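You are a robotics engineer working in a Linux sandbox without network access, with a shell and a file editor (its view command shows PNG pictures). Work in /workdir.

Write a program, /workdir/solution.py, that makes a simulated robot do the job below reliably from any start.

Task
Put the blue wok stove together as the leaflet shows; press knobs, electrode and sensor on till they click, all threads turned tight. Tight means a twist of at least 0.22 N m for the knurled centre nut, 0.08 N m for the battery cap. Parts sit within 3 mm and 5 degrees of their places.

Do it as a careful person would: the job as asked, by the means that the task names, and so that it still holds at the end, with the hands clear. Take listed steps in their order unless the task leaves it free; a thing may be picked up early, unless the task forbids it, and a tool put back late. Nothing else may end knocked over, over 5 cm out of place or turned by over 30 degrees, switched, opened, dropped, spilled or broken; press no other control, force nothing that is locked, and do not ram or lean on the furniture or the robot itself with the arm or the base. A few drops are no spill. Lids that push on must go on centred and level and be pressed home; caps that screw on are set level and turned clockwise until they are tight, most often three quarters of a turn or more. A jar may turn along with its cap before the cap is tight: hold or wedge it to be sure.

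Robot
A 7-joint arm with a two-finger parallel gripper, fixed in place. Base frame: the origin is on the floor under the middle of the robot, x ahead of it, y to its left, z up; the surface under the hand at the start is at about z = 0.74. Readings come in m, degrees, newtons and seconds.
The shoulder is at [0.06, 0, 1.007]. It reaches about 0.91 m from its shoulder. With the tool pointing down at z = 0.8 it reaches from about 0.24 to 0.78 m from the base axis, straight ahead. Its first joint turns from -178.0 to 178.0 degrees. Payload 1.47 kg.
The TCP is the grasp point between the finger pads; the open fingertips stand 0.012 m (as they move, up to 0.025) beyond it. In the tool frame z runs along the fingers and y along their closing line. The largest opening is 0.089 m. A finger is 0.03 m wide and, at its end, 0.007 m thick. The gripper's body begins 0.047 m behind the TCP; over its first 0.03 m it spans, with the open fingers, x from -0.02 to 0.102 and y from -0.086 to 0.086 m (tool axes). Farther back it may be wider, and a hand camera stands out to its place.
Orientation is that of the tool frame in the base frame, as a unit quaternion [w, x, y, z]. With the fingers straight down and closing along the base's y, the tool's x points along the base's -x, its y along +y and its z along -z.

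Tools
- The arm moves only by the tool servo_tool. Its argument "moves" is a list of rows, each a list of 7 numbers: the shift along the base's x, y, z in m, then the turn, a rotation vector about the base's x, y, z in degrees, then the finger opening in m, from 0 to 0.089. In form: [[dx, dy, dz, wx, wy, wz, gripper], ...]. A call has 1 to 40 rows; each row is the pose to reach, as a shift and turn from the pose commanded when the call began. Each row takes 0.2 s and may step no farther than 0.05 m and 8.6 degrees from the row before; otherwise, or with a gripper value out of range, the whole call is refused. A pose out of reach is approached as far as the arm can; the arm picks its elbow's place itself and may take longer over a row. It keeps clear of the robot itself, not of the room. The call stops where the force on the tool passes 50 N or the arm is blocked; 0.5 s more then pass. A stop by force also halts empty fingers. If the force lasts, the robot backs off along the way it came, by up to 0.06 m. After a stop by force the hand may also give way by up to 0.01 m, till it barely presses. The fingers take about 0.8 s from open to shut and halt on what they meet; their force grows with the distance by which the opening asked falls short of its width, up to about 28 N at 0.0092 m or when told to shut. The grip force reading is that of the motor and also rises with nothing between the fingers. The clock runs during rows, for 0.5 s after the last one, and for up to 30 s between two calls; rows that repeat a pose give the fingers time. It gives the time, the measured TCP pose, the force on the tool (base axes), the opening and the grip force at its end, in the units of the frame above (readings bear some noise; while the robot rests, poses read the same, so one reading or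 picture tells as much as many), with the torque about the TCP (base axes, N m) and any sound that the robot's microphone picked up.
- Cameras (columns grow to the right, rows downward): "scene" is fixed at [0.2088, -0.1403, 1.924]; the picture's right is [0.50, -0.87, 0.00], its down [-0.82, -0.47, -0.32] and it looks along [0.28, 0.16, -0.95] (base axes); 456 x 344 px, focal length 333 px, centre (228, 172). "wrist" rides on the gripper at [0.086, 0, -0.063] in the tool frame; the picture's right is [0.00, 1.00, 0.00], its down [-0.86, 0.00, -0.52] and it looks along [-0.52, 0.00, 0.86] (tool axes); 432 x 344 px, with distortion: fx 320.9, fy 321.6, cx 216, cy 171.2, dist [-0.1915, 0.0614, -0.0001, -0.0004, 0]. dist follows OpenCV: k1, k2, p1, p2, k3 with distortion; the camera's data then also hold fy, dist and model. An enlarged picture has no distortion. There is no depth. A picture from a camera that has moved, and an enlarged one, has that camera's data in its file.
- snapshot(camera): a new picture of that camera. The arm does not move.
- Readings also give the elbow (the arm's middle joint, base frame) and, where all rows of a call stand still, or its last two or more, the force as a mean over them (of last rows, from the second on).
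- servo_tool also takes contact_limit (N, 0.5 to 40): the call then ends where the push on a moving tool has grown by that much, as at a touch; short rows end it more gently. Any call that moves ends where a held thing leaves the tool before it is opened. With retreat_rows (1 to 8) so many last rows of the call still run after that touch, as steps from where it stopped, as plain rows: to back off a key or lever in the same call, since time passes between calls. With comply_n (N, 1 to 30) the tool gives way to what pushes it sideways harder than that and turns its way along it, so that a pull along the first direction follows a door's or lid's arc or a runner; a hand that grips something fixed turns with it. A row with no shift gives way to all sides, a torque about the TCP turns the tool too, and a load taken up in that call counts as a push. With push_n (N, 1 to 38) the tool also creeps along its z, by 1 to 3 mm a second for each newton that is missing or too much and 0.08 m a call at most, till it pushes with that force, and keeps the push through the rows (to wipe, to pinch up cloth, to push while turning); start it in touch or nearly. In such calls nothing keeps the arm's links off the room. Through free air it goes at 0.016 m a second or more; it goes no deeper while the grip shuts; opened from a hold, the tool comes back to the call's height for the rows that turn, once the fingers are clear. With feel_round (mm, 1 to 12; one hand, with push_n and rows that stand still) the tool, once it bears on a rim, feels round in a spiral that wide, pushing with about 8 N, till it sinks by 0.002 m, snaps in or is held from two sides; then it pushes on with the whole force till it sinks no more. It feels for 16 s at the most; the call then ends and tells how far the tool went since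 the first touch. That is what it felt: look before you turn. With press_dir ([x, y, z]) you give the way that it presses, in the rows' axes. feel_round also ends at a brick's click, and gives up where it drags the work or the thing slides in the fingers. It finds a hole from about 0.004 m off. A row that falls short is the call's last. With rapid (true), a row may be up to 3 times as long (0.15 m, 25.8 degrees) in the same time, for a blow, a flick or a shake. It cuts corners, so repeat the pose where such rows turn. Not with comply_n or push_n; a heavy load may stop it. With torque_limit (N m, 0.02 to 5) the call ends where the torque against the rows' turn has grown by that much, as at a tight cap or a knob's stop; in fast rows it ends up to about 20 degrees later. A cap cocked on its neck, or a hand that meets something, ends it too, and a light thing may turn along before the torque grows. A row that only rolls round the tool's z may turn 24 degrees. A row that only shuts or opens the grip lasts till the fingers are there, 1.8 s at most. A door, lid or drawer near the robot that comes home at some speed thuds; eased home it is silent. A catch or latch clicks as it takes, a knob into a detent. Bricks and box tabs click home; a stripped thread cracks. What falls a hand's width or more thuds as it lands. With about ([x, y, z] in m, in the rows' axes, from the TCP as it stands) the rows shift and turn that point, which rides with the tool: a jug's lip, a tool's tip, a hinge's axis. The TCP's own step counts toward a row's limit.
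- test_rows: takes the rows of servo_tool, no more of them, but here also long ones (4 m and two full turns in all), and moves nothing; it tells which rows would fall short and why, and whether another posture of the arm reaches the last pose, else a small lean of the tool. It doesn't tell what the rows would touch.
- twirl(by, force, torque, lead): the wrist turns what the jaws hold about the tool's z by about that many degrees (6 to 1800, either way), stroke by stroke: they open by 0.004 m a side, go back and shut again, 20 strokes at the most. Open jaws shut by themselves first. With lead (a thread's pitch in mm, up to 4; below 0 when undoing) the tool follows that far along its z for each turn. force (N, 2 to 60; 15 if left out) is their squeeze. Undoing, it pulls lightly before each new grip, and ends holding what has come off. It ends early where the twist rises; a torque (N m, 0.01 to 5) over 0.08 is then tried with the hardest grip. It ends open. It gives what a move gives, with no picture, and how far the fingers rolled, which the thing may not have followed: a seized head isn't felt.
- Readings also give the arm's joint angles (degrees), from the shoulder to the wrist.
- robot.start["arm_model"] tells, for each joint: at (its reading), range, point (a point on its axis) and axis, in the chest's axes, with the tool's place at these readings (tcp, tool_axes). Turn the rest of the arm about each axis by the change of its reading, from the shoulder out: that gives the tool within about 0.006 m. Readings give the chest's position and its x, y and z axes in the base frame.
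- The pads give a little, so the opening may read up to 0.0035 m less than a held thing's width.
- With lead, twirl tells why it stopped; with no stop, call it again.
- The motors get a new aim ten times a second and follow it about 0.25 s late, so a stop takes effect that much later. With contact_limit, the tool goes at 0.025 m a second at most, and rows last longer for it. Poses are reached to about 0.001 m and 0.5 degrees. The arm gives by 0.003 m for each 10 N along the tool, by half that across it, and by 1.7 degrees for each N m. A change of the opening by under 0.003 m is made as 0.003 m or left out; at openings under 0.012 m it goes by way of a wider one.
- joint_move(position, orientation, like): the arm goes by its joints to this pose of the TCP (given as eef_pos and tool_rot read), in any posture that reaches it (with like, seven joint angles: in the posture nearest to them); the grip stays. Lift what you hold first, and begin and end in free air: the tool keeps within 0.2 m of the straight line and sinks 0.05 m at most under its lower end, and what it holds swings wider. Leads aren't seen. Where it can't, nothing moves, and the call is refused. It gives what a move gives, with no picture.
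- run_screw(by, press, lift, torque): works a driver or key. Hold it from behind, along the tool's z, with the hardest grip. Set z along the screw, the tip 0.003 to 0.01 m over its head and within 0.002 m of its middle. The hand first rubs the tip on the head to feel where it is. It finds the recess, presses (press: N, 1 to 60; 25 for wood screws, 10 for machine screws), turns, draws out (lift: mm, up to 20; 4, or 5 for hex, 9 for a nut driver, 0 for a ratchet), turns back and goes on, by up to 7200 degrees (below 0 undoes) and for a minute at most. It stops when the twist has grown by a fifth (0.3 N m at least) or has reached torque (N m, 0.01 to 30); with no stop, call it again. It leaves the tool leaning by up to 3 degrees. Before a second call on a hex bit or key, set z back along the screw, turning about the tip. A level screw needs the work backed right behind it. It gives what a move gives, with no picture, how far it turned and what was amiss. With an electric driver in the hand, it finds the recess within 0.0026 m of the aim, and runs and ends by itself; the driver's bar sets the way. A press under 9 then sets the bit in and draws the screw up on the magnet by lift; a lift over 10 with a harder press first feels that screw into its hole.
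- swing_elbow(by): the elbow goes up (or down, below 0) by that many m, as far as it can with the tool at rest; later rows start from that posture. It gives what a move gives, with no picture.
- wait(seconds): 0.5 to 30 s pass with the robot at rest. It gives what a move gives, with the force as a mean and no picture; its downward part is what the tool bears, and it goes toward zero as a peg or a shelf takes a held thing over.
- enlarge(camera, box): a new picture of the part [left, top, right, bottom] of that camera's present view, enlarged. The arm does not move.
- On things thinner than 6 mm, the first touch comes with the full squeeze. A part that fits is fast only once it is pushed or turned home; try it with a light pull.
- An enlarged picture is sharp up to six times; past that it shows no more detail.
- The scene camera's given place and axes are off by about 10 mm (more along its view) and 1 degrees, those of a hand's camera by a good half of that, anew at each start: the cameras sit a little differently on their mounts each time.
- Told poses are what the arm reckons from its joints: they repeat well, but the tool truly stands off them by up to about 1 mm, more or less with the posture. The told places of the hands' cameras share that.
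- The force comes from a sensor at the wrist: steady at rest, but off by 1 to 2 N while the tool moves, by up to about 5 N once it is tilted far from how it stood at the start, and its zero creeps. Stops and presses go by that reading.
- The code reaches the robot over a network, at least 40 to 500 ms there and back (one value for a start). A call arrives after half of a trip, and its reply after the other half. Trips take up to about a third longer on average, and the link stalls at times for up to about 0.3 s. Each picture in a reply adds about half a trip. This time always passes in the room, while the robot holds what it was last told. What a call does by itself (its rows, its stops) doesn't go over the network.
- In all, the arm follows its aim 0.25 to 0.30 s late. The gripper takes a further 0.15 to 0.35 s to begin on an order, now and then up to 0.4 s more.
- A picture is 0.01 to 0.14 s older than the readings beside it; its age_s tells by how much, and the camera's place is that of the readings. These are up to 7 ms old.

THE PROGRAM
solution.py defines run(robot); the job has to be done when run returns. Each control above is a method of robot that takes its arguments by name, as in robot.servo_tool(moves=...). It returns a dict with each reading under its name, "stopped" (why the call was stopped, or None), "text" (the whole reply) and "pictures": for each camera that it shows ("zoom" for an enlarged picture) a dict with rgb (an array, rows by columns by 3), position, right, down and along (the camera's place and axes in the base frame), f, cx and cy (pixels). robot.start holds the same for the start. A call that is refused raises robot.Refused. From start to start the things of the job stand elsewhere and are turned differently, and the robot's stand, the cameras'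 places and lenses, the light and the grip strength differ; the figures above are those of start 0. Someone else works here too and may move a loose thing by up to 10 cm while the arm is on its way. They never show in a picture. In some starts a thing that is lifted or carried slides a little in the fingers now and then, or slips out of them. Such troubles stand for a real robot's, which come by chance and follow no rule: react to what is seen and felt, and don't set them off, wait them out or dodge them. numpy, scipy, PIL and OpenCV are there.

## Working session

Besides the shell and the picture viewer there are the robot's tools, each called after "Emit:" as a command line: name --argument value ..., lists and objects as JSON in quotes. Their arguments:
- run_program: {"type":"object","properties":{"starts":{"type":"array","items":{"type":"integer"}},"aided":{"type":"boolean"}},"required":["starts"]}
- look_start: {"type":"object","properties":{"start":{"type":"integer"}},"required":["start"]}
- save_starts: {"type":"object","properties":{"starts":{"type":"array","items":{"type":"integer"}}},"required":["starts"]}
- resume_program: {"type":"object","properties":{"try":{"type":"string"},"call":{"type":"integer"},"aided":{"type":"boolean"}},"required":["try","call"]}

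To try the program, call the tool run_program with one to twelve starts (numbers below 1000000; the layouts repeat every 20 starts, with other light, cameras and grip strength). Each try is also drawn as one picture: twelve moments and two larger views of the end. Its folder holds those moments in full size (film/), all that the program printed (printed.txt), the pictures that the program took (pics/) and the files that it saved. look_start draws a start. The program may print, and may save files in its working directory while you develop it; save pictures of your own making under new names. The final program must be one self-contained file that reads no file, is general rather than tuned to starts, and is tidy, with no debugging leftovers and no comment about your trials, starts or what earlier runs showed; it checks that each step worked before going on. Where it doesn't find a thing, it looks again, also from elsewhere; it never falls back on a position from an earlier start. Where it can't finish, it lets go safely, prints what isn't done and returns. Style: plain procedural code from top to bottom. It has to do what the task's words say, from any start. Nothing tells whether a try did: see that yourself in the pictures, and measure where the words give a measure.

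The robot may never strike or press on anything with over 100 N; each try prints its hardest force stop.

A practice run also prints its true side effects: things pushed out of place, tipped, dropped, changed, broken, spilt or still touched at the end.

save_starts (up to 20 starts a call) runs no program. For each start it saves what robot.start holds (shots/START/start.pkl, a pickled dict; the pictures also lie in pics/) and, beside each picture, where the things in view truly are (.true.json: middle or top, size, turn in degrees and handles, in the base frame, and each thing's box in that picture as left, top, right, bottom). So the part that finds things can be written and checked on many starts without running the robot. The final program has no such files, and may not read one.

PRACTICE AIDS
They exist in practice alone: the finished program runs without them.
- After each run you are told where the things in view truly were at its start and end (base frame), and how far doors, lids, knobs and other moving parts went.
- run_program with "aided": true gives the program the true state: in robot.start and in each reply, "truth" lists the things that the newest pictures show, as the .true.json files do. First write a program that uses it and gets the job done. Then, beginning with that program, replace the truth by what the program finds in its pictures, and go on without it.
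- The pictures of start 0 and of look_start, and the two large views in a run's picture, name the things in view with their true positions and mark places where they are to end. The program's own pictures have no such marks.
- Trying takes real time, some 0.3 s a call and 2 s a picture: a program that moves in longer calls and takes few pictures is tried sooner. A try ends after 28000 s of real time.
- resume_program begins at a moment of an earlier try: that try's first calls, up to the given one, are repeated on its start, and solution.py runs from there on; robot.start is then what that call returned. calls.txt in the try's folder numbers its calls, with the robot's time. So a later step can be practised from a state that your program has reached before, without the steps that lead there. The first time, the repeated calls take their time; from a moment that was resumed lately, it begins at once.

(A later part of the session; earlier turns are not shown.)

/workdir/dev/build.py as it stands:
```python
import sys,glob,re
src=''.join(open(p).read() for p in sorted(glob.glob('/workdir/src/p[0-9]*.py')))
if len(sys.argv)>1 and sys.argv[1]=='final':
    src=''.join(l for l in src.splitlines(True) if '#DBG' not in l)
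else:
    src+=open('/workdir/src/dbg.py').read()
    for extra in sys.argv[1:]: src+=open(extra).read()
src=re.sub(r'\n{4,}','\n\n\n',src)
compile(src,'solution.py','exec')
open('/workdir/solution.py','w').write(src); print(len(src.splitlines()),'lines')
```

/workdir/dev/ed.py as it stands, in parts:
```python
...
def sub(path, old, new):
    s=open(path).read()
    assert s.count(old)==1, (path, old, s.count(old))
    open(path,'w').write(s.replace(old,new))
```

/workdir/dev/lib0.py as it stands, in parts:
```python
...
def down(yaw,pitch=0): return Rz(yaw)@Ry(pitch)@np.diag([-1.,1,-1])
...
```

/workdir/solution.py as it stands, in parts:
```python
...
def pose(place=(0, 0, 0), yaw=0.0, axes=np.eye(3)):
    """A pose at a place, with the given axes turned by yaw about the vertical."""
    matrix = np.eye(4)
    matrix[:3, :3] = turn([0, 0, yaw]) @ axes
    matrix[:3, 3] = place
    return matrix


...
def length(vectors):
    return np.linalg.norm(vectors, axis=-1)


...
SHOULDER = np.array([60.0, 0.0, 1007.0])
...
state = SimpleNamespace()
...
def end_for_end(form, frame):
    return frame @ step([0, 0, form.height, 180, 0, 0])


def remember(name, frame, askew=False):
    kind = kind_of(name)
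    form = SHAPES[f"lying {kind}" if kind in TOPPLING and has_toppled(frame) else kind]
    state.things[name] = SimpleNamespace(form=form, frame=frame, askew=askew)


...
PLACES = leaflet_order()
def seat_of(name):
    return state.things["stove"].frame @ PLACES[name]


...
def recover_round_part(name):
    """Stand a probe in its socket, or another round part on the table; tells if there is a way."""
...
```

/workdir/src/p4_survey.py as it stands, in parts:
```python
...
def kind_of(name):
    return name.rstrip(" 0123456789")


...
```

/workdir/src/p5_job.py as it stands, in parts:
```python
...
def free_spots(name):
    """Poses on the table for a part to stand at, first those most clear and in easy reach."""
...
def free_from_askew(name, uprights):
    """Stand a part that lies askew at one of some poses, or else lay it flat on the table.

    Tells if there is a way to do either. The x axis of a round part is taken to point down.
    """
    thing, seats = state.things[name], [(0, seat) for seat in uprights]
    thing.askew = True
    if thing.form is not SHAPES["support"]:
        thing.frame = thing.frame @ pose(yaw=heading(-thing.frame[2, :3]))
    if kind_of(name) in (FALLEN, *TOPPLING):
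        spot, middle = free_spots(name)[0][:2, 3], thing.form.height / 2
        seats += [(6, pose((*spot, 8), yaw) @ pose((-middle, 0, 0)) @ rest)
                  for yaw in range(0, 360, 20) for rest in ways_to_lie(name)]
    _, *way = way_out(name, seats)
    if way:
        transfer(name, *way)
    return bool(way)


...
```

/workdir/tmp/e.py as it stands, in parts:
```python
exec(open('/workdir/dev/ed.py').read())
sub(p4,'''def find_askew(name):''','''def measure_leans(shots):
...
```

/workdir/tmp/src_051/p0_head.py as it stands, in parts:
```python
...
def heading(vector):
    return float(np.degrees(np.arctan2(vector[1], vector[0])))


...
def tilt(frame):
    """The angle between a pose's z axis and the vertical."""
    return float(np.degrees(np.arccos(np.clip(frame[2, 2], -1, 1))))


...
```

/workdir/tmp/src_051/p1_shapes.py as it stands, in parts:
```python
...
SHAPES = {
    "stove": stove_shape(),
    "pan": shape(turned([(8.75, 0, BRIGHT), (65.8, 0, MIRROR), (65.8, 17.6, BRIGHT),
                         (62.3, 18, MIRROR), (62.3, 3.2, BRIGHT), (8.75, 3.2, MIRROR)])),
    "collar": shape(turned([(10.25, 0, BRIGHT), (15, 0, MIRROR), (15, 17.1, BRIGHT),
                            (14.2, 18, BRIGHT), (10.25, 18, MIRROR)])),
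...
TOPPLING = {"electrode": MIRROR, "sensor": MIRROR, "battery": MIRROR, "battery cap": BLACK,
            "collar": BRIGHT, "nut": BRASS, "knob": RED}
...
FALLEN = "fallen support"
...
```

```bash
cd /workdir && cat tmp/t7.py; sed -n 17,60p src/p4_survey.py; sed -n 179,186p src/p4_survey.py; grep -n "def bearing" -A4 src/p3_motion.py; cat dev/ed.py
```

```text
exec(open('/workdir/dev/why.py').read())
from multiprocessing import Pool
trace=lambda *a: None
def transfer(name, seat, pick, put): state.way=(seat,pick,put); state.things[name].frame=seat
def one(a):
    s,kind,k=a; rng=np.random.default_rng([s,k])
    T=pickle.load(open(f'/workdir/tmp/things{s}.pkl','rb'))
    state.things={}; state.fitted=[]; state.losses=0; state.last_seen=None; state.truth=None
    for n,f in T.items(): remember(n,f)
    state.first_places=np.float32([t.frame[:2,3] for t in state.things.values()])
    name=f'support {rng.integers(1,5)}' if kind=='support' else kind
    for n in PLACES:
        if n==name: break
        state.things[n].frame=seat_of(n); state.fitted.append(n)
    home=state.things.pop(name).frame; form=SHAPES[kind]; known=cKDTree(cloud_without()[:,:2])
    while True:
        rests=ways_to_lie(name); rest=rests[rng.integers(len(rests))]
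        f=pose((*(home[:2,3]+rng.normal(0,55,2)),0),rng.uniform(0,360))@pose((-form.height/2,0,0))@rest
        if known.query(apply(f,form.hull)[:,:2])[0].min()>3.6: break
    for n in names_of('support'):
        if n!=name and kind=='support': state.things[n].frame=seat_of(n); state.fitted.append(n)
    remember(name,f); steps=[]
    for i in range(3):
        ok=recover_support(name) if is_flat(name) else recover_round_part(name)
        if not ok: steps.append('X'); break
        seat,pick,put=state.way; steps.append(round(180-tilt(pick)))
        if tilt(seat)<5: break
        remember(name,seat if not (seat[2,3]>TABLE+form.radius*(kind!='support')+5) else raised(seat,-8))
    else: steps.append('L')
    return s,name,round(float(length(apply(f,form.middle)[:2]-SHOULDER[:2]))),round(wrap(heading(f[:3,2])-bearing(f[:3,3]))),steps
cv2.setNumThreads(1)
with Pool(2) as p: out=p.map(one,[(s,args[0],k) for s in range(20) for k in range(int(args[1]))],1)
for o in out:
    if o[-1][-1] in ('X','L'): print(o)
print(Counter(tuple(o[-1]) for o in out).most_common(14)); print(sum(o[-1][-1] in ('X','L') for o in out),len(out))
def names_of(kind):
    return [f"{kind} {n + 1}" for n in range(COPIES[kind])] if kind in COPIES else [kind]


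def kind_of(name):
    return name.rstrip(" 0123456789")


def is_flat(name):
    return kind_of(name) == "support"


def has_toppled(frame):
    return tilt(frame) > 45


def end_for_end(form, frame):
    return frame @ step([0, 0, form.height, 180, 0, 0])


def remember(name, frame, askew=False):
    kind = kind_of(name)
    form = SHAPES[f"lying {kind}" if kind in TOPPLING and has_toppled(frame) else kind]
    state.things[name] = SimpleNamespace(form=form, frame=frame, askew=askew)


def neighbours(name, frame):
    """The other known things that may hide some of a thing at a pose."""
    radius = SHAPES[kind_of(name)].radius
    return [(thing.form, thing.frame) for key, thing in state.things.items()
            if key not in (name, "leaflet")
            and length((thing.frame - frame)[:2, 3]) < thing.form.radius + radius + 110]


def from_above(place, distance=580):
    """Four pictures of the table round a place, or none if the arm cannot get there."""
    angle = bearing(place)
    if not swing(viewpoint([*place[:2], TABLE], distance, angle + 180, 31.2)):
        return []
    return quarter_pictures()


def table_bearing():
    """The direction of the blue things in the scene camera's picture."""
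def ways_to_lie(name):
    """The poses of a part that lies on the table with its top towards x."""
    form = SHAPES[kind_of(name)]
    height, rolls = (3, (90, -90)) if form is SHAPES["support"] else (form.radius, [0])
    return [pose((0, 0, TABLE + height), axes=turn([0, 90, 0])) @ pose(yaw=roll) for roll in rolls]


def find_toppled(name, shots):
32:def bearing(place):
33-    """The direction in which the shoulder sees a place."""
34-    return heading(place[:2] - SHOULDER[:2])
35-
36-
p0,p1,p2,p3,p4,p5=['/workdir/src/'+n for n in ('p0_head.py','p1_shapes.py','p2_vision.py','p3_motion.py','p4_survey.py','p5_job.py')]
def sub(path, old, new):
    s=open(path).read()
    assert s.count(old)==1, (path, old, s.count(old))
    open(path,'w').write(s.replace(old,new))
```

```bash
cd /workdir && cat > tmp/t8.py <<'E'
exec(open('/workdir/dev/why.py').read())
from multiprocessing import Pool
import time
trace=lambda *a: None
def transfer(name, seat, pick, put): state.way=(seat,pick,put); state.things[name].frame=seat
def one(a):
    s,name,k=a; rng=np.random.default_rng([s,k])
    T=pickle.load(open(f'/workdir/tmp/things{s}.pkl','rb'))
    state.things={}; state.fitted=[]; state.losses=0; state.last_seen=None; state.truth=None
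    for n,f in T.items(): remember(n,f)
    state.first_places=np.float32([t.frame[:2,3] for t in state.things.values()])
    for n in PLACES:
        if n==name: break
        state.things[n].frame=seat_of(n); state.fitted.append(n)
    t=state.things[name]
    remember(name,end_for_end(t.form,t.frame@pose(yaw=rng.uniform(0,360))))
    t0=time.time()
    ok=recover_round_part(name)
    return s,name,round(float(length(t.frame[:2,3]-SHOULDER[:2]))),ok,round(time.time()-t0)
cv2.setNumThreads(1)
with Pool(2) as p: out=p.map(one,[(s,n,0) for s in range(20) for n in ('nut','knob 2','battery cap')],1)
print([o[:3] for o in out if not o[3]]); print(sum(not o[3] for o in out),len(out),max(o[4] for o in out))
E
python3 dev/build.py >/dev/null; cp solution.py tmp/dbg_build.py; cat dev/why.py | head -20; timeout 550 python3 tmp/t8.py
```

```text
import sys; args=sys.argv[1:]; sys.argv=sys.argv[:1]
exec(open('/workdir/dev/askew.py').read())
from collections import Counter
C=pickle.load(open('/workdir/tmp/cases.pkl','rb'))
def load_case(c):
    state.things={}; state.fitted=[]
    for k,f in c['things'].items(): remember(k,f)
    state.first_places=np.float32([t.frame[:2,3] for t in state.things.values()])
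    remember(c['name'],c['frame'],True)
[(1, 'knob 2', 380), (2, 'knob 2', 524), (3, 'battery cap', 720), (4, 'nut', 551), (4, 'knob 2', 522), (6, 'nut', 269), (6, 'knob 2', 343), (8, 'nut', 672), (8, 'knob 2', 324), (11, 'nut', 757), (11, 'knob 2', 627), (12, 'knob 2', 586), (13, 'nut', 217), (14, 'nut', 656), (14, 'knob 2', 245), (16, 'nut', 748), (17, 'nut', 547), (18, 'nut', 517), (19, 'nut', 372), (19, 'knob 2', 451)]
20 60 8
```

```bash
cd /workdir && cp src/p5_job.py tmp/p5_before_flip.py && python3 - <<'E'
exec(open('/workdir/dev/ed.py').read())
sub(p5,'''    Tells if there is a way to do either. The x axis of a round part is taken to point down.
    """
    thing, seats = state.things[name], [(0, seat) for seat in uprights]
    thing.askew = True
    if thing.form is not SHAPES["support"]:
        thing.frame = thing.frame @ pose(yaw=heading(-thing.frame[2, :3]))
    if kind_of(name) in (FALLEN, *TOPPLING):
        spot, middle = free_spots(name)[0][:2, 3], thing.form.height / 2
        seats += [(6, pose((*spot, 8), yaw) @ pose((-middle, 0, 0)) @ rest)
                  for yaw in range(0, 360, 20) for rest in ways_to_lie(name)]
''','''    Tells if there is a way to do either. The x axis of a round part is taken to point down; one
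    that is upside down may be tipped to any side.
    """
    thing, seats = state.things[name], [(0, seat) for seat in uprights]
    thing.askew = True
    if thing.form is not SHAPES["support"]:
        thing.frame = thing.frame @ pose(yaw=heading(-thing.frame[2, :3]))
    if kind_of(name) in (FALLEN, *TOPPLING):
        spot, middle = free_spots(name)[0][:2, 3], thing.form.height / 2
        sides = range(0, 360, 45) if tilt(thing.frame) > 175 else [0]
        seats += [(6, pose((*spot, 8), yaw) @ pose((-middle, 0, 0)) @ rest @ pose(yaw=side))
                  for yaw in range(0, 360, 20) for rest in ways_to_lie(name) for side in sides]
''')
E
python3 dev/build.py >/dev/null; timeout 570 python3 tmp/t8.py
```

```text
[]
0 60 15
```

```bash
cd /workdir && python3 dev/build.py final && python3 dev/lint.py 100 && cp solution.py tmp/solution_run055.py && grep -n "DBG\|trace(\|keep(\|truth" solution.py; python3 -c "import ast;ast.parse(open('solution.py').read())"
```

```text
2370 lines
undefined set()
state never read set() never set set()
```

Emit:
run_program --starts '[198,199,200,201,202,203,204,205,206,207,208,209]'

```text
start 198: the program ran to its end; ended at 1439 s after 637 calls; force stops 0; side effects: none; picture: runs/055_start198/film.png
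truly, at the start (base frame, m): wok stove body middle [0.503, 0.083, 0.792], turned -88.0 degrees; drip pan middle [0.402, 0.313, 0.749], turned -92.0 degrees; air collar middle [0.513, 0.314, 0.749], turned -75.0 degrees; burner body middle [0.682, -0.132, 0.754], turned 178.0 degrees; large flame ring middle [0.379, 0.502, 0.753], turned -57.0 degrees; small flame ring middle [0.688, 0.264, 0.75], turned 102.0 degrees; burner cap middle [0.708, -0.333, 0.748], turned 148.0 degrees; wind shield middle [0.603, 0.503, 0.77], turned 178.0 degrees; igniter battery middle [0.432, -0.24, 0.765], turned -59.0 degrees; pan support middle [0.615, -0.251, 0.803], turned 0.0 degrees; pan support middle [0.615, -0.287, 0.803], turned 0.0 degrees; pan support middle [0.615, -0.323, 0.803], turned 0.0 degrees; pan support middle [0.615, -0.359, 0.803], turned 0.0 degrees; knurled centre nut middle [0.567, -0.092, 0.75], turned -97.0 degrees; spark electrode middle [0.358, -0.162, 0.776], turned -85.0 degrees; flame sensor middle [0.362, -0.212, 0.776], turned -85.0 degrees
truly, at the end (base frame, m): wok stove body middle [0.503, 0.083, 0.792], turned -88.0 degrees; drip pan middle [0.53, 0.083, 0.795], turned -116.0 degrees; burner body middle [0.529, 0.084, 0.821], turned -160.0 degrees; large flame ring middle [0.53, 0.084, 0.832], turned -61.0 degrees; small flame ring middle [0.529, 0.083, 0.833], turned 88.0 degrees; burner cap middle [0.529, 0.085, 0.857], turned 135.0 degrees; wind shield middle [0.53, 0.084, 0.81], turned 146.0 degrees; pan support middle [0.597, 0.154, 0.831], turned 46.0 degrees; pan support middle [0.599, 0.017, 0.831], turned -44.0 degrees; pan support middle [0.459, 0.15, 0.831], turned 137.0 degrees; pan support middle [0.463, 0.014, 0.831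], turned -134.0 degrees; spark electrode middle [0.527, 0.162, 0.82], turned 37.0 degrees; flame sensor middle [0.532, 0.006, 0.82], turned -139.0 degrees; battery cap middle [0.377, -0.006, 0.821], turned -2.0 degrees; valve knob middle [0.375, 0.053, 0.797], turned -145.0 degrees; valve knob middle [0.372, 0.165, 0.797], turned 119.0 degrees
The stove is put together.

start 199: the program ran to its end; ended at 1387 s after 636 calls; force stops 0; side effects: none; picture: runs/055_start199/film.png
truly, at the start (base frame, m): wok stove body middle [0.493, 0.095, 0.792], turned 86.0 degrees; drip pan middle [0.423, 0.366, 0.749], turned -19.0 degrees; air collar middle [0.563, 0.306, 0.749], turned -118.0 degrees; burner body middle [0.681, -0.162, 0.754], turned -99.0 degrees; large flame ring middle [0.402, 0.561, 0.753], turned -146.0 degrees; small flame ring middle [0.671, 0.27, 0.75], turned 98.0 degrees; burner cap middle [0.563, -0.091, 0.748], turned 79.0 degrees; wind shield middle [0.651, 0.481, 0.77], turned -168.0 degrees; igniter battery middle [0.74, -0.354, 0.765], turned 161.0 degrees; pan support middle [0.625, -0.262, 0.803], turned -2.0 degrees; pan support middle [0.623, -0.298, 0.803], turned -2.0 degrees; pan support middle [0.622, -0.334, 0.803], turned -2.0 degrees; pan support middle [0.621, -0.37, 0.803], turned -2.0 degrees; knurled centre nut middle [0.426, -0.075, 0.75], turned 138.0 degrees; battery cap middle [0.623, -0.47, 0.757], turned 0.0 degrees; valve knob middle [0.493, -0.131, 0.751], turned 132.0 degrees
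truly, at the end (base frame, m): wok stove body middle [0.493, 0.095, 0.792], turned 86.0 degrees; drip pan middle [0.467, 0.096, 0.795], turned -48.0 degrees; burner body middle [0.467, 0.097, 0.821], turned -73.0 degrees; large flame ring middle [0.467, 0.097, 0.832], turned 95.0 degrees; small flame ring middle [0.466, 0.097, 0.833], turned 33.0 degrees; burner cap middle [0.468, 0.097, 0.857], turned 100.0 degrees; wind shield middle [0.467, 0.097, 0.81], turned -137.0 degrees; pan support middle [0.394, 0.034, 0.831], turned -139.0 degrees; pan support middle [0.404, 0.17, 0.831], turned 131.0 degrees; pan support middle [0.531, 0.024, 0.831], turned -49.0 degrees; pan support middle [0.54, 0.16, 0.831], turned 41.0 degrees; spark electrode middle [0.462, 0.019, 0.82], turned 31.0 degrees; flame sensor middle [0.472, 0.175, 0.82], turned 37.0 degrees; battery cap middle [0.628, 0.172, 0.821], turned 90.0 degrees; valve knob middle [0.616, 0.001, 0.797], turned 149.0 degrees; valve knob middle [0.624, 0.113, 0.797], turned -20.0 degrees
The stove is put together.

start 200: the program ran to its end; ended at 1231 s after 621 calls; force stops 0; side effects: none; picture: runs/055_start200/film.png
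truly, at the start (base frame, m): wok stove body middle [0.534, 0.03, 0.792], turned -90.0 degrees; drip pan middle [0.425, 0.277, 0.749], turned -9.0 degrees; air collar middle [0.546, 0.216, 0.749], turned -117.0 degrees; burner body middle [0.652, -0.185, 0.754], turned -91.0 degrees; large flame ring middle [0.417, 0.441, 0.753], turned 102.0 degrees; small flame ring middle [0.668, 0.218, 0.75], turned -83.0 degrees; burner cap middle [0.45, -0.138, 0.748], turned 16.0 degrees; wind shield middle [0.689, 0.395, 0.77], turned 23.0 degrees; igniter battery middle [0.553, -0.138, 0.765], turned -33.0 degrees; pan support middle [0.644, -0.34, 0.803], turned -15.0 degrees; pan support middle [0.635, -0.375, 0.803], turned -15.0 degrees; pan support middle [0.625, -0.409, 0.803], turned -15.0 degrees; pan support middle [0.616, -0.444, 0.803], turned -15.0 degrees; knurled centre nut middle [0.543, -0.247, 0.75], turned -177.0 degrees; spark electrode middle [0.45, -0.269, 0.776], turned -86.0 degrees; flame sensor middle [0.454, -0.319, 0.776], turned -86.0 degrees
truly, at the end (base frame, m): wok stove body middle [0.534, 0.03, 0.792], turned -90.0 degrees; drip pan middle [0.559, 0.03, 0.795], turned -29.0 degrees; burner body middle [0.56, 0.03, 0.821], turned -70.0 degrees; large flame ring middle [0.56, 0.03, 0.832], turned -2.0 degrees; small flame ring middle [0.561, 0.03, 0.833], turned -107.0 degrees; burner cap middle [0.56, 0.031, 0.857], turned 81.0 degrees; wind shield middle [0.56, 0.029, 0.81], turned -1.0 degrees; pan support middle [0.628, 0.098, 0.831], turned 45.0 degrees; pan support middle [0.628, -0.039, 0.831], turned -45.0 degrees; pan support middle [0.491, 0.099, 0.831], turned 135.0 degrees; pan support middle [0.491, -0.038, 0.831],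 turned -135.0 degrees; spark electrode middle [0.56, 0.108, 0.82], turned 40.0 degrees; flame sensor middle [0.56, -0.048, 0.82], turned -136.0 degrees; battery cap middle [0.405, -0.056, 0.821], turned -173.0 degrees; valve knob middle [0.405, 0.115, 0.797], turned -106.0 degrees; valve knob middle [0.405, 0.059, 0.797], turned 56.0 degrees
The stove is put together.

start 201: the program ran to its end; ended at 1312 s after 589 calls; force stops 0; side effects: none; picture: runs/055_start201/film.png
truly, at the start (base frame, m): wok stove body middle [0.502, -0.011, 0.792], turned -89.0 degrees; drip pan middle [0.414, 0.239, 0.749], turned -100.0 degrees; air collar middle [0.583, 0.144, 0.749], turned -2.0 degrees; burner body middle [0.563, -0.237, 0.754], turned -75.0 degrees; large flame ring middle [0.416, 0.408, 0.753], turned -91.0 degrees; small flame ring middle [0.71, 0.167, 0.75], turned -104.0 degrees; burner cap middle [0.567, -0.475, 0.748], turned -67.0 degrees; wind shield middle [0.617, 0.33, 0.77], turned -90.0 degrees; igniter battery middle [0.586, -0.39, 0.765], turned 166.0 degrees; pan support middle [0.759, -0.366, 0.803], turned -28.0 degrees; pan support middle [0.742, -0.398, 0.803], turned -28.0 degrees; pan support middle [0.725, -0.43, 0.803], turned -28.0 degrees; pan support middle [0.708, -0.462, 0.803], turned -28.0 degrees; knurled centre nut middle [0.355, -0.34, 0.75], turned -165.0 degrees; spark electrode middle [0.419, -0.323, 0.776], turned -77.0 degrees; battery cap middle [0.538, -0.345, 0.757], turned -7.0 degrees
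truly, at the end (base frame, m): wok stove body middle [0.502, -0.011, 0.792], turned -89.0 degrees; drip pan middle [0.528, -0.011, 0.795], turned -151.0 degrees; burner body middle [0.528, -0.01, 0.821], turned -50.0 degrees; large flame ring middle [0.528, -0.011, 0.832], turned -61.0 degrees; small flame ring middle [0.527, -0.011, 0.833], turned -102.0 degrees; burner cap middle [0.528, -0.01, 0.857], turned -21.0 degrees; wind shield middle [0.527, -0.01, 0.81], turned -134.0 degrees; pan support middle [0.596, 0.06, 0.831], turned 46.0 degrees; pan support middle [0.598, -0.078, 0.831], turned -44.0 degrees; pan support middle [0.458, 0.057, 0.831], turned 136.0 degrees; pan support middle [0.461, -0.079, 0.831], turned -134.0 degrees; spark electrode middle [0.527, 0.068, 0.82], turned 57.0 degrees; flame sensor middle [0.529, -0.088, 0.82], turned -119.0 degrees; battery cap middle [0.375, -0.099, 0.821], turned 72.0 degrees; valve knob middle [0.373, 0.016, 0.797], turned 22.0 degrees; valve knob middle [0.372, 0.072, 0.797], turned 179.0 degrees
The stove is put together.

start 202: the program ran to its end; ended at 1338 s after 592 calls; force stops 0; side effects: none; picture: runs/055_start202/film.png
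truly, at the start (base frame, m): wok stove body middle [0.45, -0.35, 0.792], turned -139.0 degrees; drip pan middle [0.512, -0.09, 0.749], turned -141.0 degrees; air collar middle [0.649, -0.3, 0.749], turned 51.0 degrees; burner body middle [0.347, -0.573, 0.754], turned -136.0 degrees; large flame ring middle [0.688, 0.072, 0.753], turned 36.0 degrees; small flame ring middle [0.593, -0.227, 0.75], turned -141.0 degrees; burner cap middle [0.128, -0.535, 0.748], turned 72.0 degrees; wind shield middle [0.757, -0.146, 0.77], turned 54.0 degrees; igniter battery middle [0.115, -0.644, 0.765], turned -47.0 degrees; pan support middle [0.319, -0.68, 0.803], turned -45.0 degrees; pan support middle [0.294, -0.705, 0.803], turned -45.0 degrees; pan support middle [0.268, -0.731, 0.803], turned -45.0 degrees; pan support middle [0.242, -0.756, 0.803], turned -45.0 degrees; knurled centre nut middle [0.034, -0.578, 0.75], turned 23.0 degrees; spark electrode middle [0.214, -0.385, 0.776], turned -134.0 degrees; flame sensor middle [0.18, -0.421, 0.776], turned -134.0 degrees
truly, at the end (base frame, m): wok stove body middle [0.45, -0.35, 0.792], turned -139.0 degrees; drip pan middle [0.467, -0.37, 0.795], turned -159.0 degrees; burner body middle [0.468, -0.37, 0.821], turned -112.0 degrees; large flame ring middle [0.467, -0.371, 0.832], turned 53.0 degrees; small flame ring middle [0.467, -0.37, 0.833], turned -79.0 degrees; burner cap middle [0.467, -0.37, 0.857], turned 113.0 degrees; wind shield middle [0.467, -0.37, 0.81], turned 4.0 degrees; pan support middle [0.563, -0.377, 0.831], turned -4.0 degrees; pan support middle [0.46, -0.466, 0.831], turned -94.0 degrees; pan support middle [0.475, -0.274, 0.831], turned 86.0 degrees; pan support middle [0.371, -0.363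, 0.831], turned 176.0 degrees; spark electrode middle [0.526, -0.319, 0.82], turned -23.0 degrees; flame sensor middle [0.408, -0.421, 0.82], turned 160.0 degrees; battery cap middle [0.301, -0.309, 0.821], turned 21.0 degrees; valve knob middle [0.388, -0.234, 0.797], turned -78.0 degrees; valve knob middle [0.346, -0.27, 0.797], turned -172.0 degrees
The stove is put together.

start 203: the program ran to its end; ended at 1270 s after 620 calls; force stops 0; side effects: none; picture: runs/055_start203/film.png
truly, at the start (base frame, m): wok stove body middle [0.524, 0.022, 0.792], turned -91.0 degrees; drip pan middle [0.426, 0.228, 0.749], turned -90.0 degrees; air collar middle [0.536, 0.182, 0.749], turned -29.0 degrees; burner body middle [0.602, -0.19, 0.754], turned -79.0 degrees; large flame ring middle [0.399, 0.415, 0.753], turned 73.0 degrees; small flame ring middle [0.745, 0.196, 0.75], turned -65.0 degrees; burner cap middle [0.793, -0.224, 0.748], turned 2.0 degrees; wind shield middle [0.635, 0.384, 0.77], turned 161.0 degrees; igniter battery middle [0.743, -0.274, 0.765], turned -174.0 degrees; pan support middle [0.618, -0.294, 0.803], turned -2.0 degrees; pan support middle [0.617, -0.33, 0.803], turned -2.0 degrees; pan support middle [0.616, -0.366, 0.803], turned -2.0 degrees; pan support middle [0.614, -0.402, 0.803], turned -2.0 degrees; knurled centre nut middle [0.367, -0.155, 0.75], turned 8.0 degrees; spark electrode middle [0.488, -0.28, 0.776], turned -99.0 degrees; flame sensor middle [0.48, -0.33, 0.776], turned -99.0 degrees
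truly, at the end (base frame, m): wok stove body middle [0.524, 0.022, 0.792], turned -91.0 degrees; drip pan middle [0.55, 0.022, 0.795], turned -106.0 degrees; burner body middle [0.551, 0.022, 0.821], turned -56.0 degrees; large flame ring middle [0.55, 0.022, 0.832], turned 32.0 degrees; small flame ring middle [0.55, 0.022, 0.833], turned -97.0 degrees; burner cap middle [0.55, 0.022, 0.857], turned 6.0 degrees; wind shield middle [0.55, 0.023, 0.81], turned 110.0 degrees; pan support middle [0.62, 0.089, 0.831], turned 44.0 degrees; pan support middle [0.617, -0.047, 0.831], turned -46.0 degrees; pan support middle [0.483, 0.091, 0.831], turned 134.0 degrees; pan support middle [0.481, -0.045, 0.831], turned -136.0 degrees; spark electrode middle [0.552, 0.1, 0.82], turned 24.0 degrees; flame sensor middle [0.549, -0.056, 0.82], turned -151.0 degrees; battery cap middle [0.394, -0.061, 0.821], turned 108.0 degrees; valve knob middle [0.396, 0.054, 0.797], turned -25.0 degrees; valve knob middle [0.397, 0.11, 0.797], turned 153.0 degrees
The stove is put together.

start 204: the program ran to its end; ended at 1149 s after 588 calls; force stops 0; side effects: none; picture: runs/055_start204/film.png
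truly, at the start (base frame, m): wok stove body middle [0.401, -0.296, 0.792], turned -133.0 degrees; drip pan middle [0.466, -0.056, 0.749], turned 129.0 degrees; air collar middle [0.563, -0.211, 0.749], turned 122.0 degrees; burner body middle [0.266, -0.464, 0.754], turned 138.0 degrees; large flame ring middle [0.655, 0.13, 0.753], turned -60.0 degrees; small flame ring middle [0.643, -0.094, 0.75], turned 38.0 degrees; burner cap middle [0.36, -0.541, 0.748], turned 32.0 degrees; wind shield middle [0.835, -0.169, 0.77], turned -48.0 degrees; igniter battery middle [0.331, -0.689, 0.765], turned 9.0 degrees; pan support middle [0.219, -0.564, 0.803], turned -47.0 degrees; pan support middle [0.193, -0.589, 0.803], turned -47.0 degrees; pan support middle [0.166, -0.613, 0.803], turned -47.0 degrees; pan support middle [0.14, -0.638, 0.803], turned -47.0 degrees; knurled centre nut middle [0.084, -0.552, 0.75], turned 108.0 degrees; spark electrode middle [0.136, -0.306, 0.776], turned -123.0 degrees; flame sensor middle [0.109, -0.348, 0.776], turned -123.0 degrees
truly, at the end (base frame, m): wok stove body middle [0.401, -0.296, 0.792], turned -133.0 degrees; drip pan middle [0.421, -0.314, 0.795], turned 112.0 degrees; burner body middle [0.421, -0.314, 0.821], turned 160.0 degrees; large flame ring middle [0.42, -0.314, 0.832], turned -158.0 degrees; small flame ring middle [0.42, -0.314, 0.833], turned -65.0 degrees; burner cap middle [0.42, -0.314, 0.857], turned 50.0 degrees; wind shield middle [0.42, -0.313, 0.81], turned -20.0 degrees; pan support middle [0.517, -0.31, 0.831], turned 2.0 degrees; pan support middle [0.424, -0.41, 0.831], turned -88.0 degrees; pan support middle [0.416, -0.217, 0.831], turned 92.0 degrees; pan support middle [0.324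, -0.318, 0.831], turned -178.0 degrees; spark electrode middle [0.473, -0.257, 0.82], turned 2.0 degrees; flame sensor middle [0.368, -0.371, 0.82], turned -173.0 degrees; battery cap middle [0.248, -0.272, 0.821], turned 124.0 degrees; valve knob middle [0.288, -0.229, 0.797], turned 62.0 degrees; valve knob middle [0.326, -0.187, 0.797], turned 56.0 degrees
The stove is put together.

start 205: the program ran to its end; ended at 1353 s after 593 calls; force stops 0; side effects: none; picture: runs/055_start205/film.png
truly, at the start (base frame, m): wok stove body middle [0.484, 0.03, 0.792], turned -90.0 degrees; drip pan middle [0.363, 0.255, 0.749], turned -87.0 degrees; air collar middle [0.492, 0.243, 0.749], turned 53.0 degrees; burner body middle [0.564, -0.192, 0.754], turned -166.0 degrees; large flame ring middle [0.352, 0.486, 0.753], turned 96.0 degrees; small flame ring middle [0.558, 0.259, 0.75], turned 92.0 degrees; burner cap middle [0.44, -0.153, 0.748], turned -173.0 degrees; wind shield middle [0.601, 0.478, 0.77], turned 120.0 degrees; igniter battery middle [0.773, -0.303, 0.765], turned 152.0 degrees; pan support middle [0.546, -0.355, 0.803], turned -8.0 degrees; pan support middle [0.541, -0.391, 0.803], turned -8.0 degrees; pan support middle [0.536, -0.426, 0.803], turned -8.0 degrees; pan support middle [0.531, -0.462, 0.803], turned -8.0 degrees; knurled centre nut middle [0.407, -0.422, 0.75], turned 28.0 degrees; spark electrode middle [0.4, -0.265, 0.776], turned -90.0 degrees; flame sensor middle [0.4, -0.315, 0.776], turned -90.0 degrees
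truly, at the end (base frame, m): wok stove body middle [0.484, 0.03, 0.792], turned -90.0 degrees; drip pan middle [0.51, 0.029, 0.795], turned -112.0 degrees; burner body middle [0.51, 0.03, 0.821], turned -141.0 degrees; large flame ring middle [0.51, 0.03, 0.832], turned 81.0 degrees; small flame ring middle [0.51, 0.03, 0.833], turned 67.0 degrees; burner cap middle [0.51, 0.029, 0.857], turned -148.0 degrees; wind shield middle [0.51, 0.03, 0.81], turned 76.0 degrees; pan support middle [0.578, 0.098, 0.831], turned 45.0 degrees; pan support middle [0.579, -0.038, 0.831], turned -45.0 degrees; pan support middle [0.442, 0.098, 0.831], turned 135.0 degrees; pan support middle [0.442, -0.038, 0.831], turned -135.0 degrees; spark electrode middle [0.51, 0.108, 0.82], turned 40.0 degrees; flame sensor middle [0.51, -0.048, 0.82], turned -135.0 degrees; battery cap middle [0.355, -0.056, 0.821], turned 122.0 degrees; valve knob middle [0.355, 0.059, 0.797], turned 14.0 degrees; valve knob middle [0.355, 0.003, 0.797], turned -105.0 degrees
The stove is put together.

start 206: the program ran to its end; ended at 1285 s after 589 calls; force stops 0; side effects: none; picture: runs/055_start206/film.png
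truly, at the start (base frame, m): wok stove body middle [0.465, -0.284, 0.792], turned -141.0 degrees; drip pan middle [0.521, 0.002, 0.749], turned -131.0 degrees; air collar middle [0.61, -0.078, 0.749], turned -127.0 degrees; burner body middle [0.317, -0.482, 0.754], turned -145.0 degrees; large flame ring middle [0.681, 0.116, 0.753], turned -153.0 degrees; small flame ring middle [0.633, -0.173, 0.75], turned -101.0 degrees; burner cap middle [0.284, -0.153, 0.748], turned -130.0 degrees; wind shield middle [0.82, -0.095, 0.77], turned -114.0 degrees; pan support middle [0.284, -0.612, 0.803], turned -60.0 degrees; pan support middle [0.253, -0.63, 0.803], turned -60.0 degrees; pan support middle [0.222, -0.648, 0.803], turned -60.0 degrees; pan support middle [0.191, -0.666, 0.803], turned -60.0 degrees; battery cap middle [0.017, -0.406, 0.757], turned -175.0 degrees; valve knob middle [0.187, -0.529, 0.751], turned 107.0 degrees; valve knob middle [0.186, -0.26, 0.751], turned -144.0 degrees; valve knob middle [0.098, -0.341, 0.751], turned -48.0 degrees
truly, at the end (base frame, m): wok stove body middle [0.465, -0.284, 0.792], turned -141.0 degrees; drip pan middle [0.48, -0.303, 0.795], turned -168.0 degrees; burner body middle [0.481, -0.304, 0.821], turned -121.0 degrees; large flame ring middle [0.481, -0.303, 0.832], turned -160.0 degrees; small flame ring middle [0.481, -0.304, 0.833], turned -42.0 degrees; burner cap middle [0.481, -0.304, 0.857], turned -131.0 degrees; wind shield middle [0.48, -0.304, 0.81], turned -85.0 degrees; pan support middle [0.577, -0.315, 0.831], turned -6.0 degrees; pan support middle [0.47, -0.4, 0.831], turned -96.0 degrees; pan support middle [0.492, -0.208, 0.831], turned 84.0 degrees; pan support middle [0.385,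 -0.293, 0.831], turned 174.0 degrees; spark electrode middle [0.542, -0.255, 0.82], turned -26.0 degrees; flame sensor middle [0.42, -0.353, 0.82], turned -22.0 degrees; battery cap middle [0.317, -0.236, 0.821], turned -78.0 degrees; valve knob middle [0.363, -0.2, 0.797], turned -179.0 degrees; valve knob middle [0.407, -0.165, 0.797], turned 180.0 degrees
The stove is put together.

start 207: the program ran to its end; ended at 2309 s after 1640 calls; force stops 0; side effects: none; picture: runs/055_start207/film.png
truly, at the start (base frame, m): wok stove body middle [0.455, 0.032, 0.792], turned -89.0 degrees; drip pan middle [0.344, 0.257, 0.749], turned -102.0 degrees; air collar middle [0.52, 0.2, 0.749], turned 27.0 degrees; burner body middle [0.552, -0.195, 0.754], turned -78.0 degrees; large flame ring middle [0.357, 0.502, 0.753], turned -164.0 degrees; small flame ring middle [0.664, 0.215, 0.75], turned 6.0 degrees; burner cap middle [0.446, -0.413, 0.748], turned -136.0 degrees; wind shield middle [0.557, 0.417, 0.77], turned -96.0 degrees; igniter battery middle [0.712, -0.352, 0.765], turned -124.0 degrees; pan support middle [0.555, -0.35, 0.803], turned 18.0 degrees; pan support middle [0.566, -0.384, 0.803], turned 18.0 degrees; pan support middle [0.577, -0.418, 0.803], turned 18.0 degrees; pan support middle [0.589, -0.453, 0.803], turned 18.0 degrees; knurled centre nut middle [0.377, -0.435, 0.75], turned 126.0 degrees; spark electrode middle [0.421, -0.219, 0.776], turned -94.0 degrees; flame sensor middle [0.417, -0.269, 0.776], turned -94.0 degrees
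truly, at the end (base frame, m): wok stove body middle [0.455, 0.032, 0.792], turned -89.0 degrees; drip pan middle [0.48, 0.032, 0.795], turned -126.0 degrees; burner body middle [0.481, 0.032, 0.821], turned -52.0 degrees; large flame ring middle [0.48, 0.032, 0.832], turned 107.0 degrees; small flame ring middle [0.482, 0.033, 0.833], turned -49.0 degrees; burner cap middle [0.374, -0.392, 0.748], turned -96.0 degrees; wind shield middle [0.557, 0.417, 0.77], turned -96.0 degrees; igniter battery middle [0.712, -0.352, 0.765], turned -124.0 degrees; pan support middle [0.555, -0.35, 0.803], turned 18.0 degrees; pan support middle [0.566, -0.384, 0.803], turned 18.0 degrees; pan support middle [0.577, -0.418, 0.803], turned 18.0 degrees; pan support middle [0.589, -0.453, 0.803], turned 18.0 degrees; knurled centre nut middle [0.481, 0.032, 0.845], turned 131.0 degrees; spark electrode middle [0.421, -0.219, 0.776], turned -94.0 degrees; flame sensor middle [0.417, -0.269, 0.776], turned -94.0 degrees; battery cap middle [0.333, -0.361, 0.757], turned 79.0 degrees
Not done: burner cap, electrode, sensor, shield, support 1, support 2, support 3, support 4, battery, battery cap, knob 1, knob 2, knob 3

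start 208: the program ran to its end; ended at 1133 s after 604 calls; force stops 0; side effects: none; picture: runs/055_start208/film.png
truly, at the start (base frame, m): wok stove body middle [0.399, -0.286, 0.792], turned -135.0 degrees; drip pan middle [0.507, -0.081, 0.749], turned -139.0 degrees; air collar middle [0.489, 0.05, 0.749], turned 135.0 degrees; burner body middle [0.307, -0.49, 0.754], turned -143.0 degrees; large flame ring middle [0.616, 0.125, 0.753], turned -93.0 degrees; small flame ring middle [0.573, -0.22, 0.75], turned -132.0 degrees; burner cap middle [0.324, -0.714, 0.748], turned 167.0 degrees; wind shield middle [0.77, -0.128, 0.77], turned 31.0 degrees; igniter battery middle [0.14, -0.351, 0.765], turned -67.0 degrees; pan support middle [0.2, -0.546, 0.803], turned -38.0 degrees; pan support middle [0.178, -0.574, 0.803], turned -38.0 degrees; pan support middle [0.156, -0.602, 0.803], turned -38.0 degrees; pan support middle [0.133, -0.631, 0.803], turned -38.0 degrees; knurled centre nut middle [0.022, -0.671, 0.75], turned -115.0 degrees; battery cap middle [-0.001, -0.599, 0.757], turned -53.0 degrees; valve knob middle [0.216, -0.349, 0.751], turned 74.0 degrees
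truly, at the end (base frame, m): wok stove body middle [0.399, -0.286, 0.792], turned -135.0 degrees; drip pan middle [0.417, -0.304, 0.795], turned -155.0 degrees; burner body middle [0.418, -0.304, 0.821], turned -119.0 degrees; large flame ring middle [0.417, -0.304, 0.832], turned -152.0 degrees; small flame ring middle [0.417, -0.304, 0.833], turned 178.0 degrees; burner cap middle [0.417, -0.304, 0.857], turned -160.0 degrees; wind shield middle [0.417, -0.305, 0.81], turned -10.0 degrees; pan support middle [0.514, -0.304, 0.831], turned 0.0 degrees; pan support middle [0.417, -0.4, 0.831], turned -90.0 degrees; pan support middle [0.417, -0.207, 0.831], turned 90.0 degrees; pan support middle [0.321, -0.304, 0.831], turned 180.0 degrees; spark electrode middle [0.472, -0.249, 0.82], turned 40.0 degrees; flame sensor middle [0.362, -0.359, 0.82], turned -140.0 degrees; battery cap middle [0.247, -0.255, 0.821], turned 47.0 degrees; valve knob middle [0.368, -0.134, 0.797], turned 128.0 degrees; valve knob middle [0.288, -0.214, 0.797], turned 46.0 degrees
The stove is put together.

start 209: the program ran to its end; ended at 1317 s after 697 calls; force stops 0; side effects: none; picture: runs/055_start209/film.png
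truly, at the start (base frame, m): wok stove body middle [0.525, 0.074, 0.792], turned -89.0 degrees; drip pan middle [0.415, 0.311, 0.749], turned -82.0 degrees; air collar middle [0.66, 0.241, 0.749], turned 76.0 degrees; burner body middle [0.662, -0.135, 0.754], turned -2.0 degrees; large flame ring middle [0.434, 0.479, 0.753], turned 108.0 degrees; small flame ring middle [0.574, 0.249, 0.75], turned 109.0 degrees; burner cap middle [0.496, -0.171, 0.748], turned 51.0 degrees; wind shield middle [0.673, 0.454, 0.77], turned -19.0 degrees; igniter battery middle [0.373, -0.1, 0.765], turned -117.0 degrees; pan support middle [0.663, -0.282, 0.803], turned 11.0 degrees; pan support middle [0.67, -0.317, 0.803], turned 11.0 degrees; pan support middle [0.677, -0.353, 0.803], turned 11.0 degrees; pan support middle [0.684, -0.388, 0.803], turned 11.0 degrees; knurled centre nut middle [0.398, -0.403, 0.75], turned -66.0 degrees; spark electrode middle [0.552, -0.264, 0.776], turned -88.0 degrees; flame sensor middle [0.554, -0.313, 0.776], turned -88.0 degrees
truly, at the end (base frame, m): wok stove body middle [0.525, 0.074, 0.792], turned -89.0 degrees; drip pan middle [0.551, 0.074, 0.795], turned -105.0 degrees; burner body middle [0.551, 0.074, 0.821], turned 24.0 degrees; large flame ring middle [0.551, 0.075, 0.832], turned 70.0 degrees; small flame ring middle [0.551, 0.074, 0.833], turned 64.0 degrees; burner cap middle [0.551, 0.074, 0.857], turned 82.0 degrees; wind shield middle [0.551, 0.074, 0.81], turned -34.0 degrees; pan support middle [0.619, 0.144, 0.831], turned 46.0 degrees; pan support middle [0.62, 0.007, 0.831], turned -44.0 degrees; pan support middle [0.482, 0.142, 0.831], turned 136.0 degrees; pan support middle [0.484, 0.005, 0.831],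 turned -134.0 degrees; spark electrode middle [0.55, 0.153, 0.82], turned 48.0 degrees; flame sensor middle [0.552, -0.003, 0.82], turned 36.0 degrees; battery cap middle [0.397, -0.013, 0.821], turned 171.0 degrees; valve knob middle [0.396, 0.102, 0.797], turned -53.0 degrees; valve knob middle [0.396, 0.046, 0.797], turned -18.0 degrees
The stove is put together.
```

```bash
cd /workdir && cat dev/strip.py; cat dev/ends.py; head -3 runs/055_start207/calls.txt; sed -n 195,330p runs/055_start207/calls.txt | cut -c1-150; ls runs/055_start207/pics | wc -l
```

```text
import sys, glob, os
from PIL import Image, ImageDraw
def strip(items, cols=6, W=266, H=212):
    sheet = Image.new('RGB', (cols * W, ((len(items) + cols - 1) // cols) * H))
    for i, f in enumerate(items):
        im = Image.open(f).convert('RGB'); im.thumbnail((W, H))
        ImageDraw.Draw(im).text((3, 3), f.split('start')[1].split('/')[0] + ' ' + os.path.basename(f)[:3], fill=(255, 255, 0))
        sheet.paste(im, ((i % cols) * W, (i // cols) * H))
    sheet.save('tmp/sheet.png')
if __name__ == '__main__':
    items = []
    for a in sys.argv[2:]:
        st, lo, hi = map(int, a.split(':'))
        items += [f for f in sorted(glob.glob(f'runs/{sys.argv[1]}_start{st}/pics/*.png')) if lo <= int(os.path.basename(f)[:3]) <= hi]
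    print(len(items)); strip(items)
import sys, glob
from PIL import Image, ImageDraw
ds = sorted(glob.glob(f'runs/{sys.argv[1]}_start*'))
W, H = 400, 320
sheet = Image.new('RGB', (4 * W, ((len(ds) + 3) // 4) * H))
for i, d in enumerate(ds):
    im = Image.open(sorted(glob.glob(d + '/film/*'))[-1]).convert('RGB')
    im = Image.open(d + '/film.png').convert('RGB').crop((709, 600, 1211, 1000)).resize((W, H), Image.LANCZOS)
    ImageDraw.Draw(im).text((3, 3), d.split('start')[1], fill=(255, 255, 255))
    sheet.paste(im, ((i % 4) * W, (i // 4) * H))
sheet.save('tmp/sheet.png')
1 1.3 s servo_tool
2 1.6 s snapshot
3 5.7 s joint_move
195 385.7 s servo_tool
196 393.4 s twirl
197 394.9 s servo_tool
198 399.1 s servo_tool
199 407.4 s twirl
200 408.9 s servo_tool
201 413.1 s servo_tool
202 414.3 s servo_tool
203 415.5 s servo_tool
204 423.7 s twirl
205 425.1 s servo_tool
206 429.3 s servo_tool
207 430.5 s servo_tool
208 431.7 s servo_tool
209 440.1 s twirl
210 441.5 s servo_tool
211 445.7 s servo_tool
212 446.9 s servo_tool
213 448.2 s servo_tool
214 456.3 s twirl
215 457.5 s servo_tool
216 461.7 s servo_tool
217 462.9 s servo_tool
218 464.2 s servo_tool
219 472.5 s twirl
220 474.0 s servo_tool
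221 478.2 s servo_tool
222 479.4 s servo_tool
223 480.6 s servo_tool
224 493.1 s twirl
225 494.5 s servo_tool
226 495.8 s servo_tool
227 497.0 s servo_tool
228 509.8 s twirl
229 510.9 s servo_tool
230 511.9 s servo_tool
231 513.8 s servo_tool
232 514.0 s enlarge
233 514.8 s enlarge
234 520.6 s servo_tool
235 520.9 s enlarge
236 522.6 s servo_tool
237 523.8 s servo_tool
238 525.0 s servo_tool
239 527.2 s servo_tool
240 528.9 s servo_tool
241 529.2 s enlarge
242 531.7 s servo_tool
243 533.7 s servo_tool
244 537.7 s servo_tool
245 538.9 s servo_tool
246 539.2 s enlarge
247 540.1 s enlarge
248 541.5 s servo_tool
249 542.8 s servo_tool
250 544.0 s servo_tool
251 549.3 s servo_tool
252 551.0 s servo_tool
253 552.8 s servo_tool
254 553.1 s enlarge
255 553.8 s enlarge
256 562.5 s servo_tool
257 562.8 s enlarge
258 564.2 s servo_tool
259 565.5 s servo_tool
260 566.7 s servo_tool
261 568.5 s servo_tool
262 570.6 s servo_tool
263 570.8 s enlarge
264 573.3 s servo_tool
265 575.4 s servo_tool
266 578.2 s servo_tool
267 579.4 s servo_tool
268 579.7 s enlarge
269 580.5 s enlarge
270 582.1 s servo_tool
271 583.3 s servo_tool
272 588.7 s servo_tool
273 590.4 s servo_tool
274 592.0 s servo_tool
275 592.3 s enlarge
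276 593.0 s enlarge
277 599.5 s servo_tool
278 599.8 s enlarge
279 601.5 s servo_tool
280 602.7 s servo_tool
281 603.9 s servo_tool
282 605.7 s servo_tool
283 607.9 s servo_tool
284 608.2 s enlarge
285 610.6 s servo_tool
286 612.4 s servo_tool
287 614.6 s servo_tool
288 617.3 s joint_move
289 617.6 s enlarge
290 618.1 s enlarge
291 618.5 s enlarge
292 619.0 s enlarge
293 625.2 s servo_tool
294 625.5 s enlarge
295 627.1 s servo_tool
296 628.4 s servo_tool
297 629.6 s servo_tool
298 631.4 s servo_tool
299 633.8 s servo_tool
300 634.1 s enlarge
301 636.5 s servo_tool
302 638.6 s servo_tool
303 642.0 s servo_tool
304 643.2 s servo_tool
305 643.5 s enlarge
306 644.2 s enlarge
307 645.8 s servo_tool
308 647.0 s servo_tool
309 648.2 s servo_tool
310 650.1 s servo_tool
311 651.8 s servo_tool
312 652.8 s servo_tool
313 653.1 s enlarge
314 653.7 s enlarge
315 655.1 s servo_tool
316 656.3 s servo_tool
317 657.5 s servo_tool
318 659.4 s servo_tool
319 661.0 s servo_tool
320 662.0 s servo_tool
321 662.3 s enlarge
322 662.9 s enlarge
323 664.3 s servo_tool
324 665.5 s servo_tool
325 666.8 s servo_tool
326 668.7 s servo_tool
327 670.3 s servo_tool
328 671.4 s servo_tool
329 671.6 s enlarge
330 672.2 s enlarge
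844
```

View /workdir/runs/055_start207/film.png

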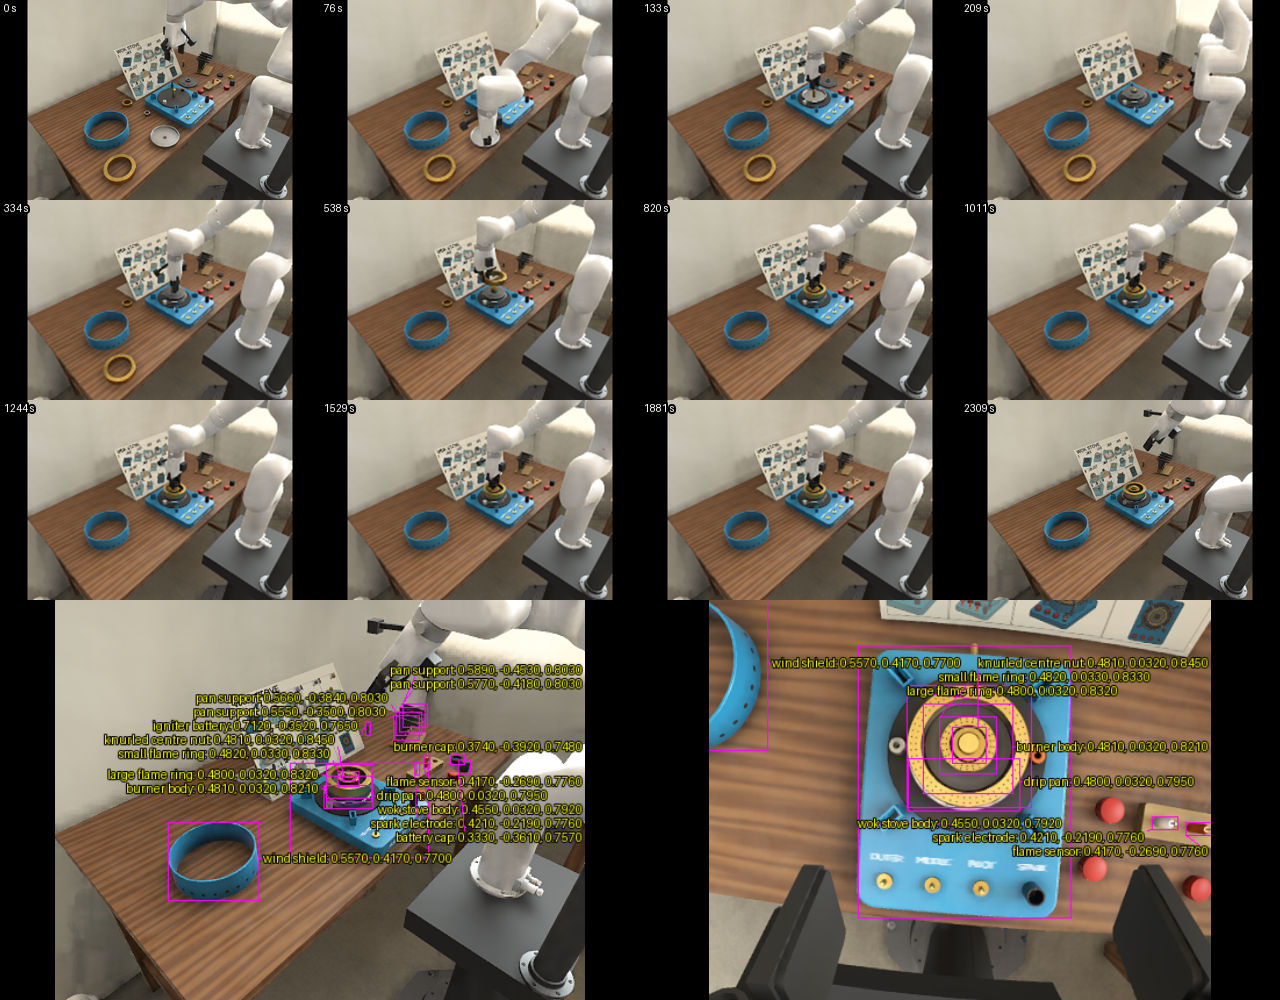

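```bash
cd /workdir && python3 dev/strip.py 055 207:285:325; ls runs/055_start207/pics | sed -n 1,6p
```

```text
12
000_scene.json
000_scene.png
000_wrist.json
000_wrist.png
002_scene.json
002_scene.png
```

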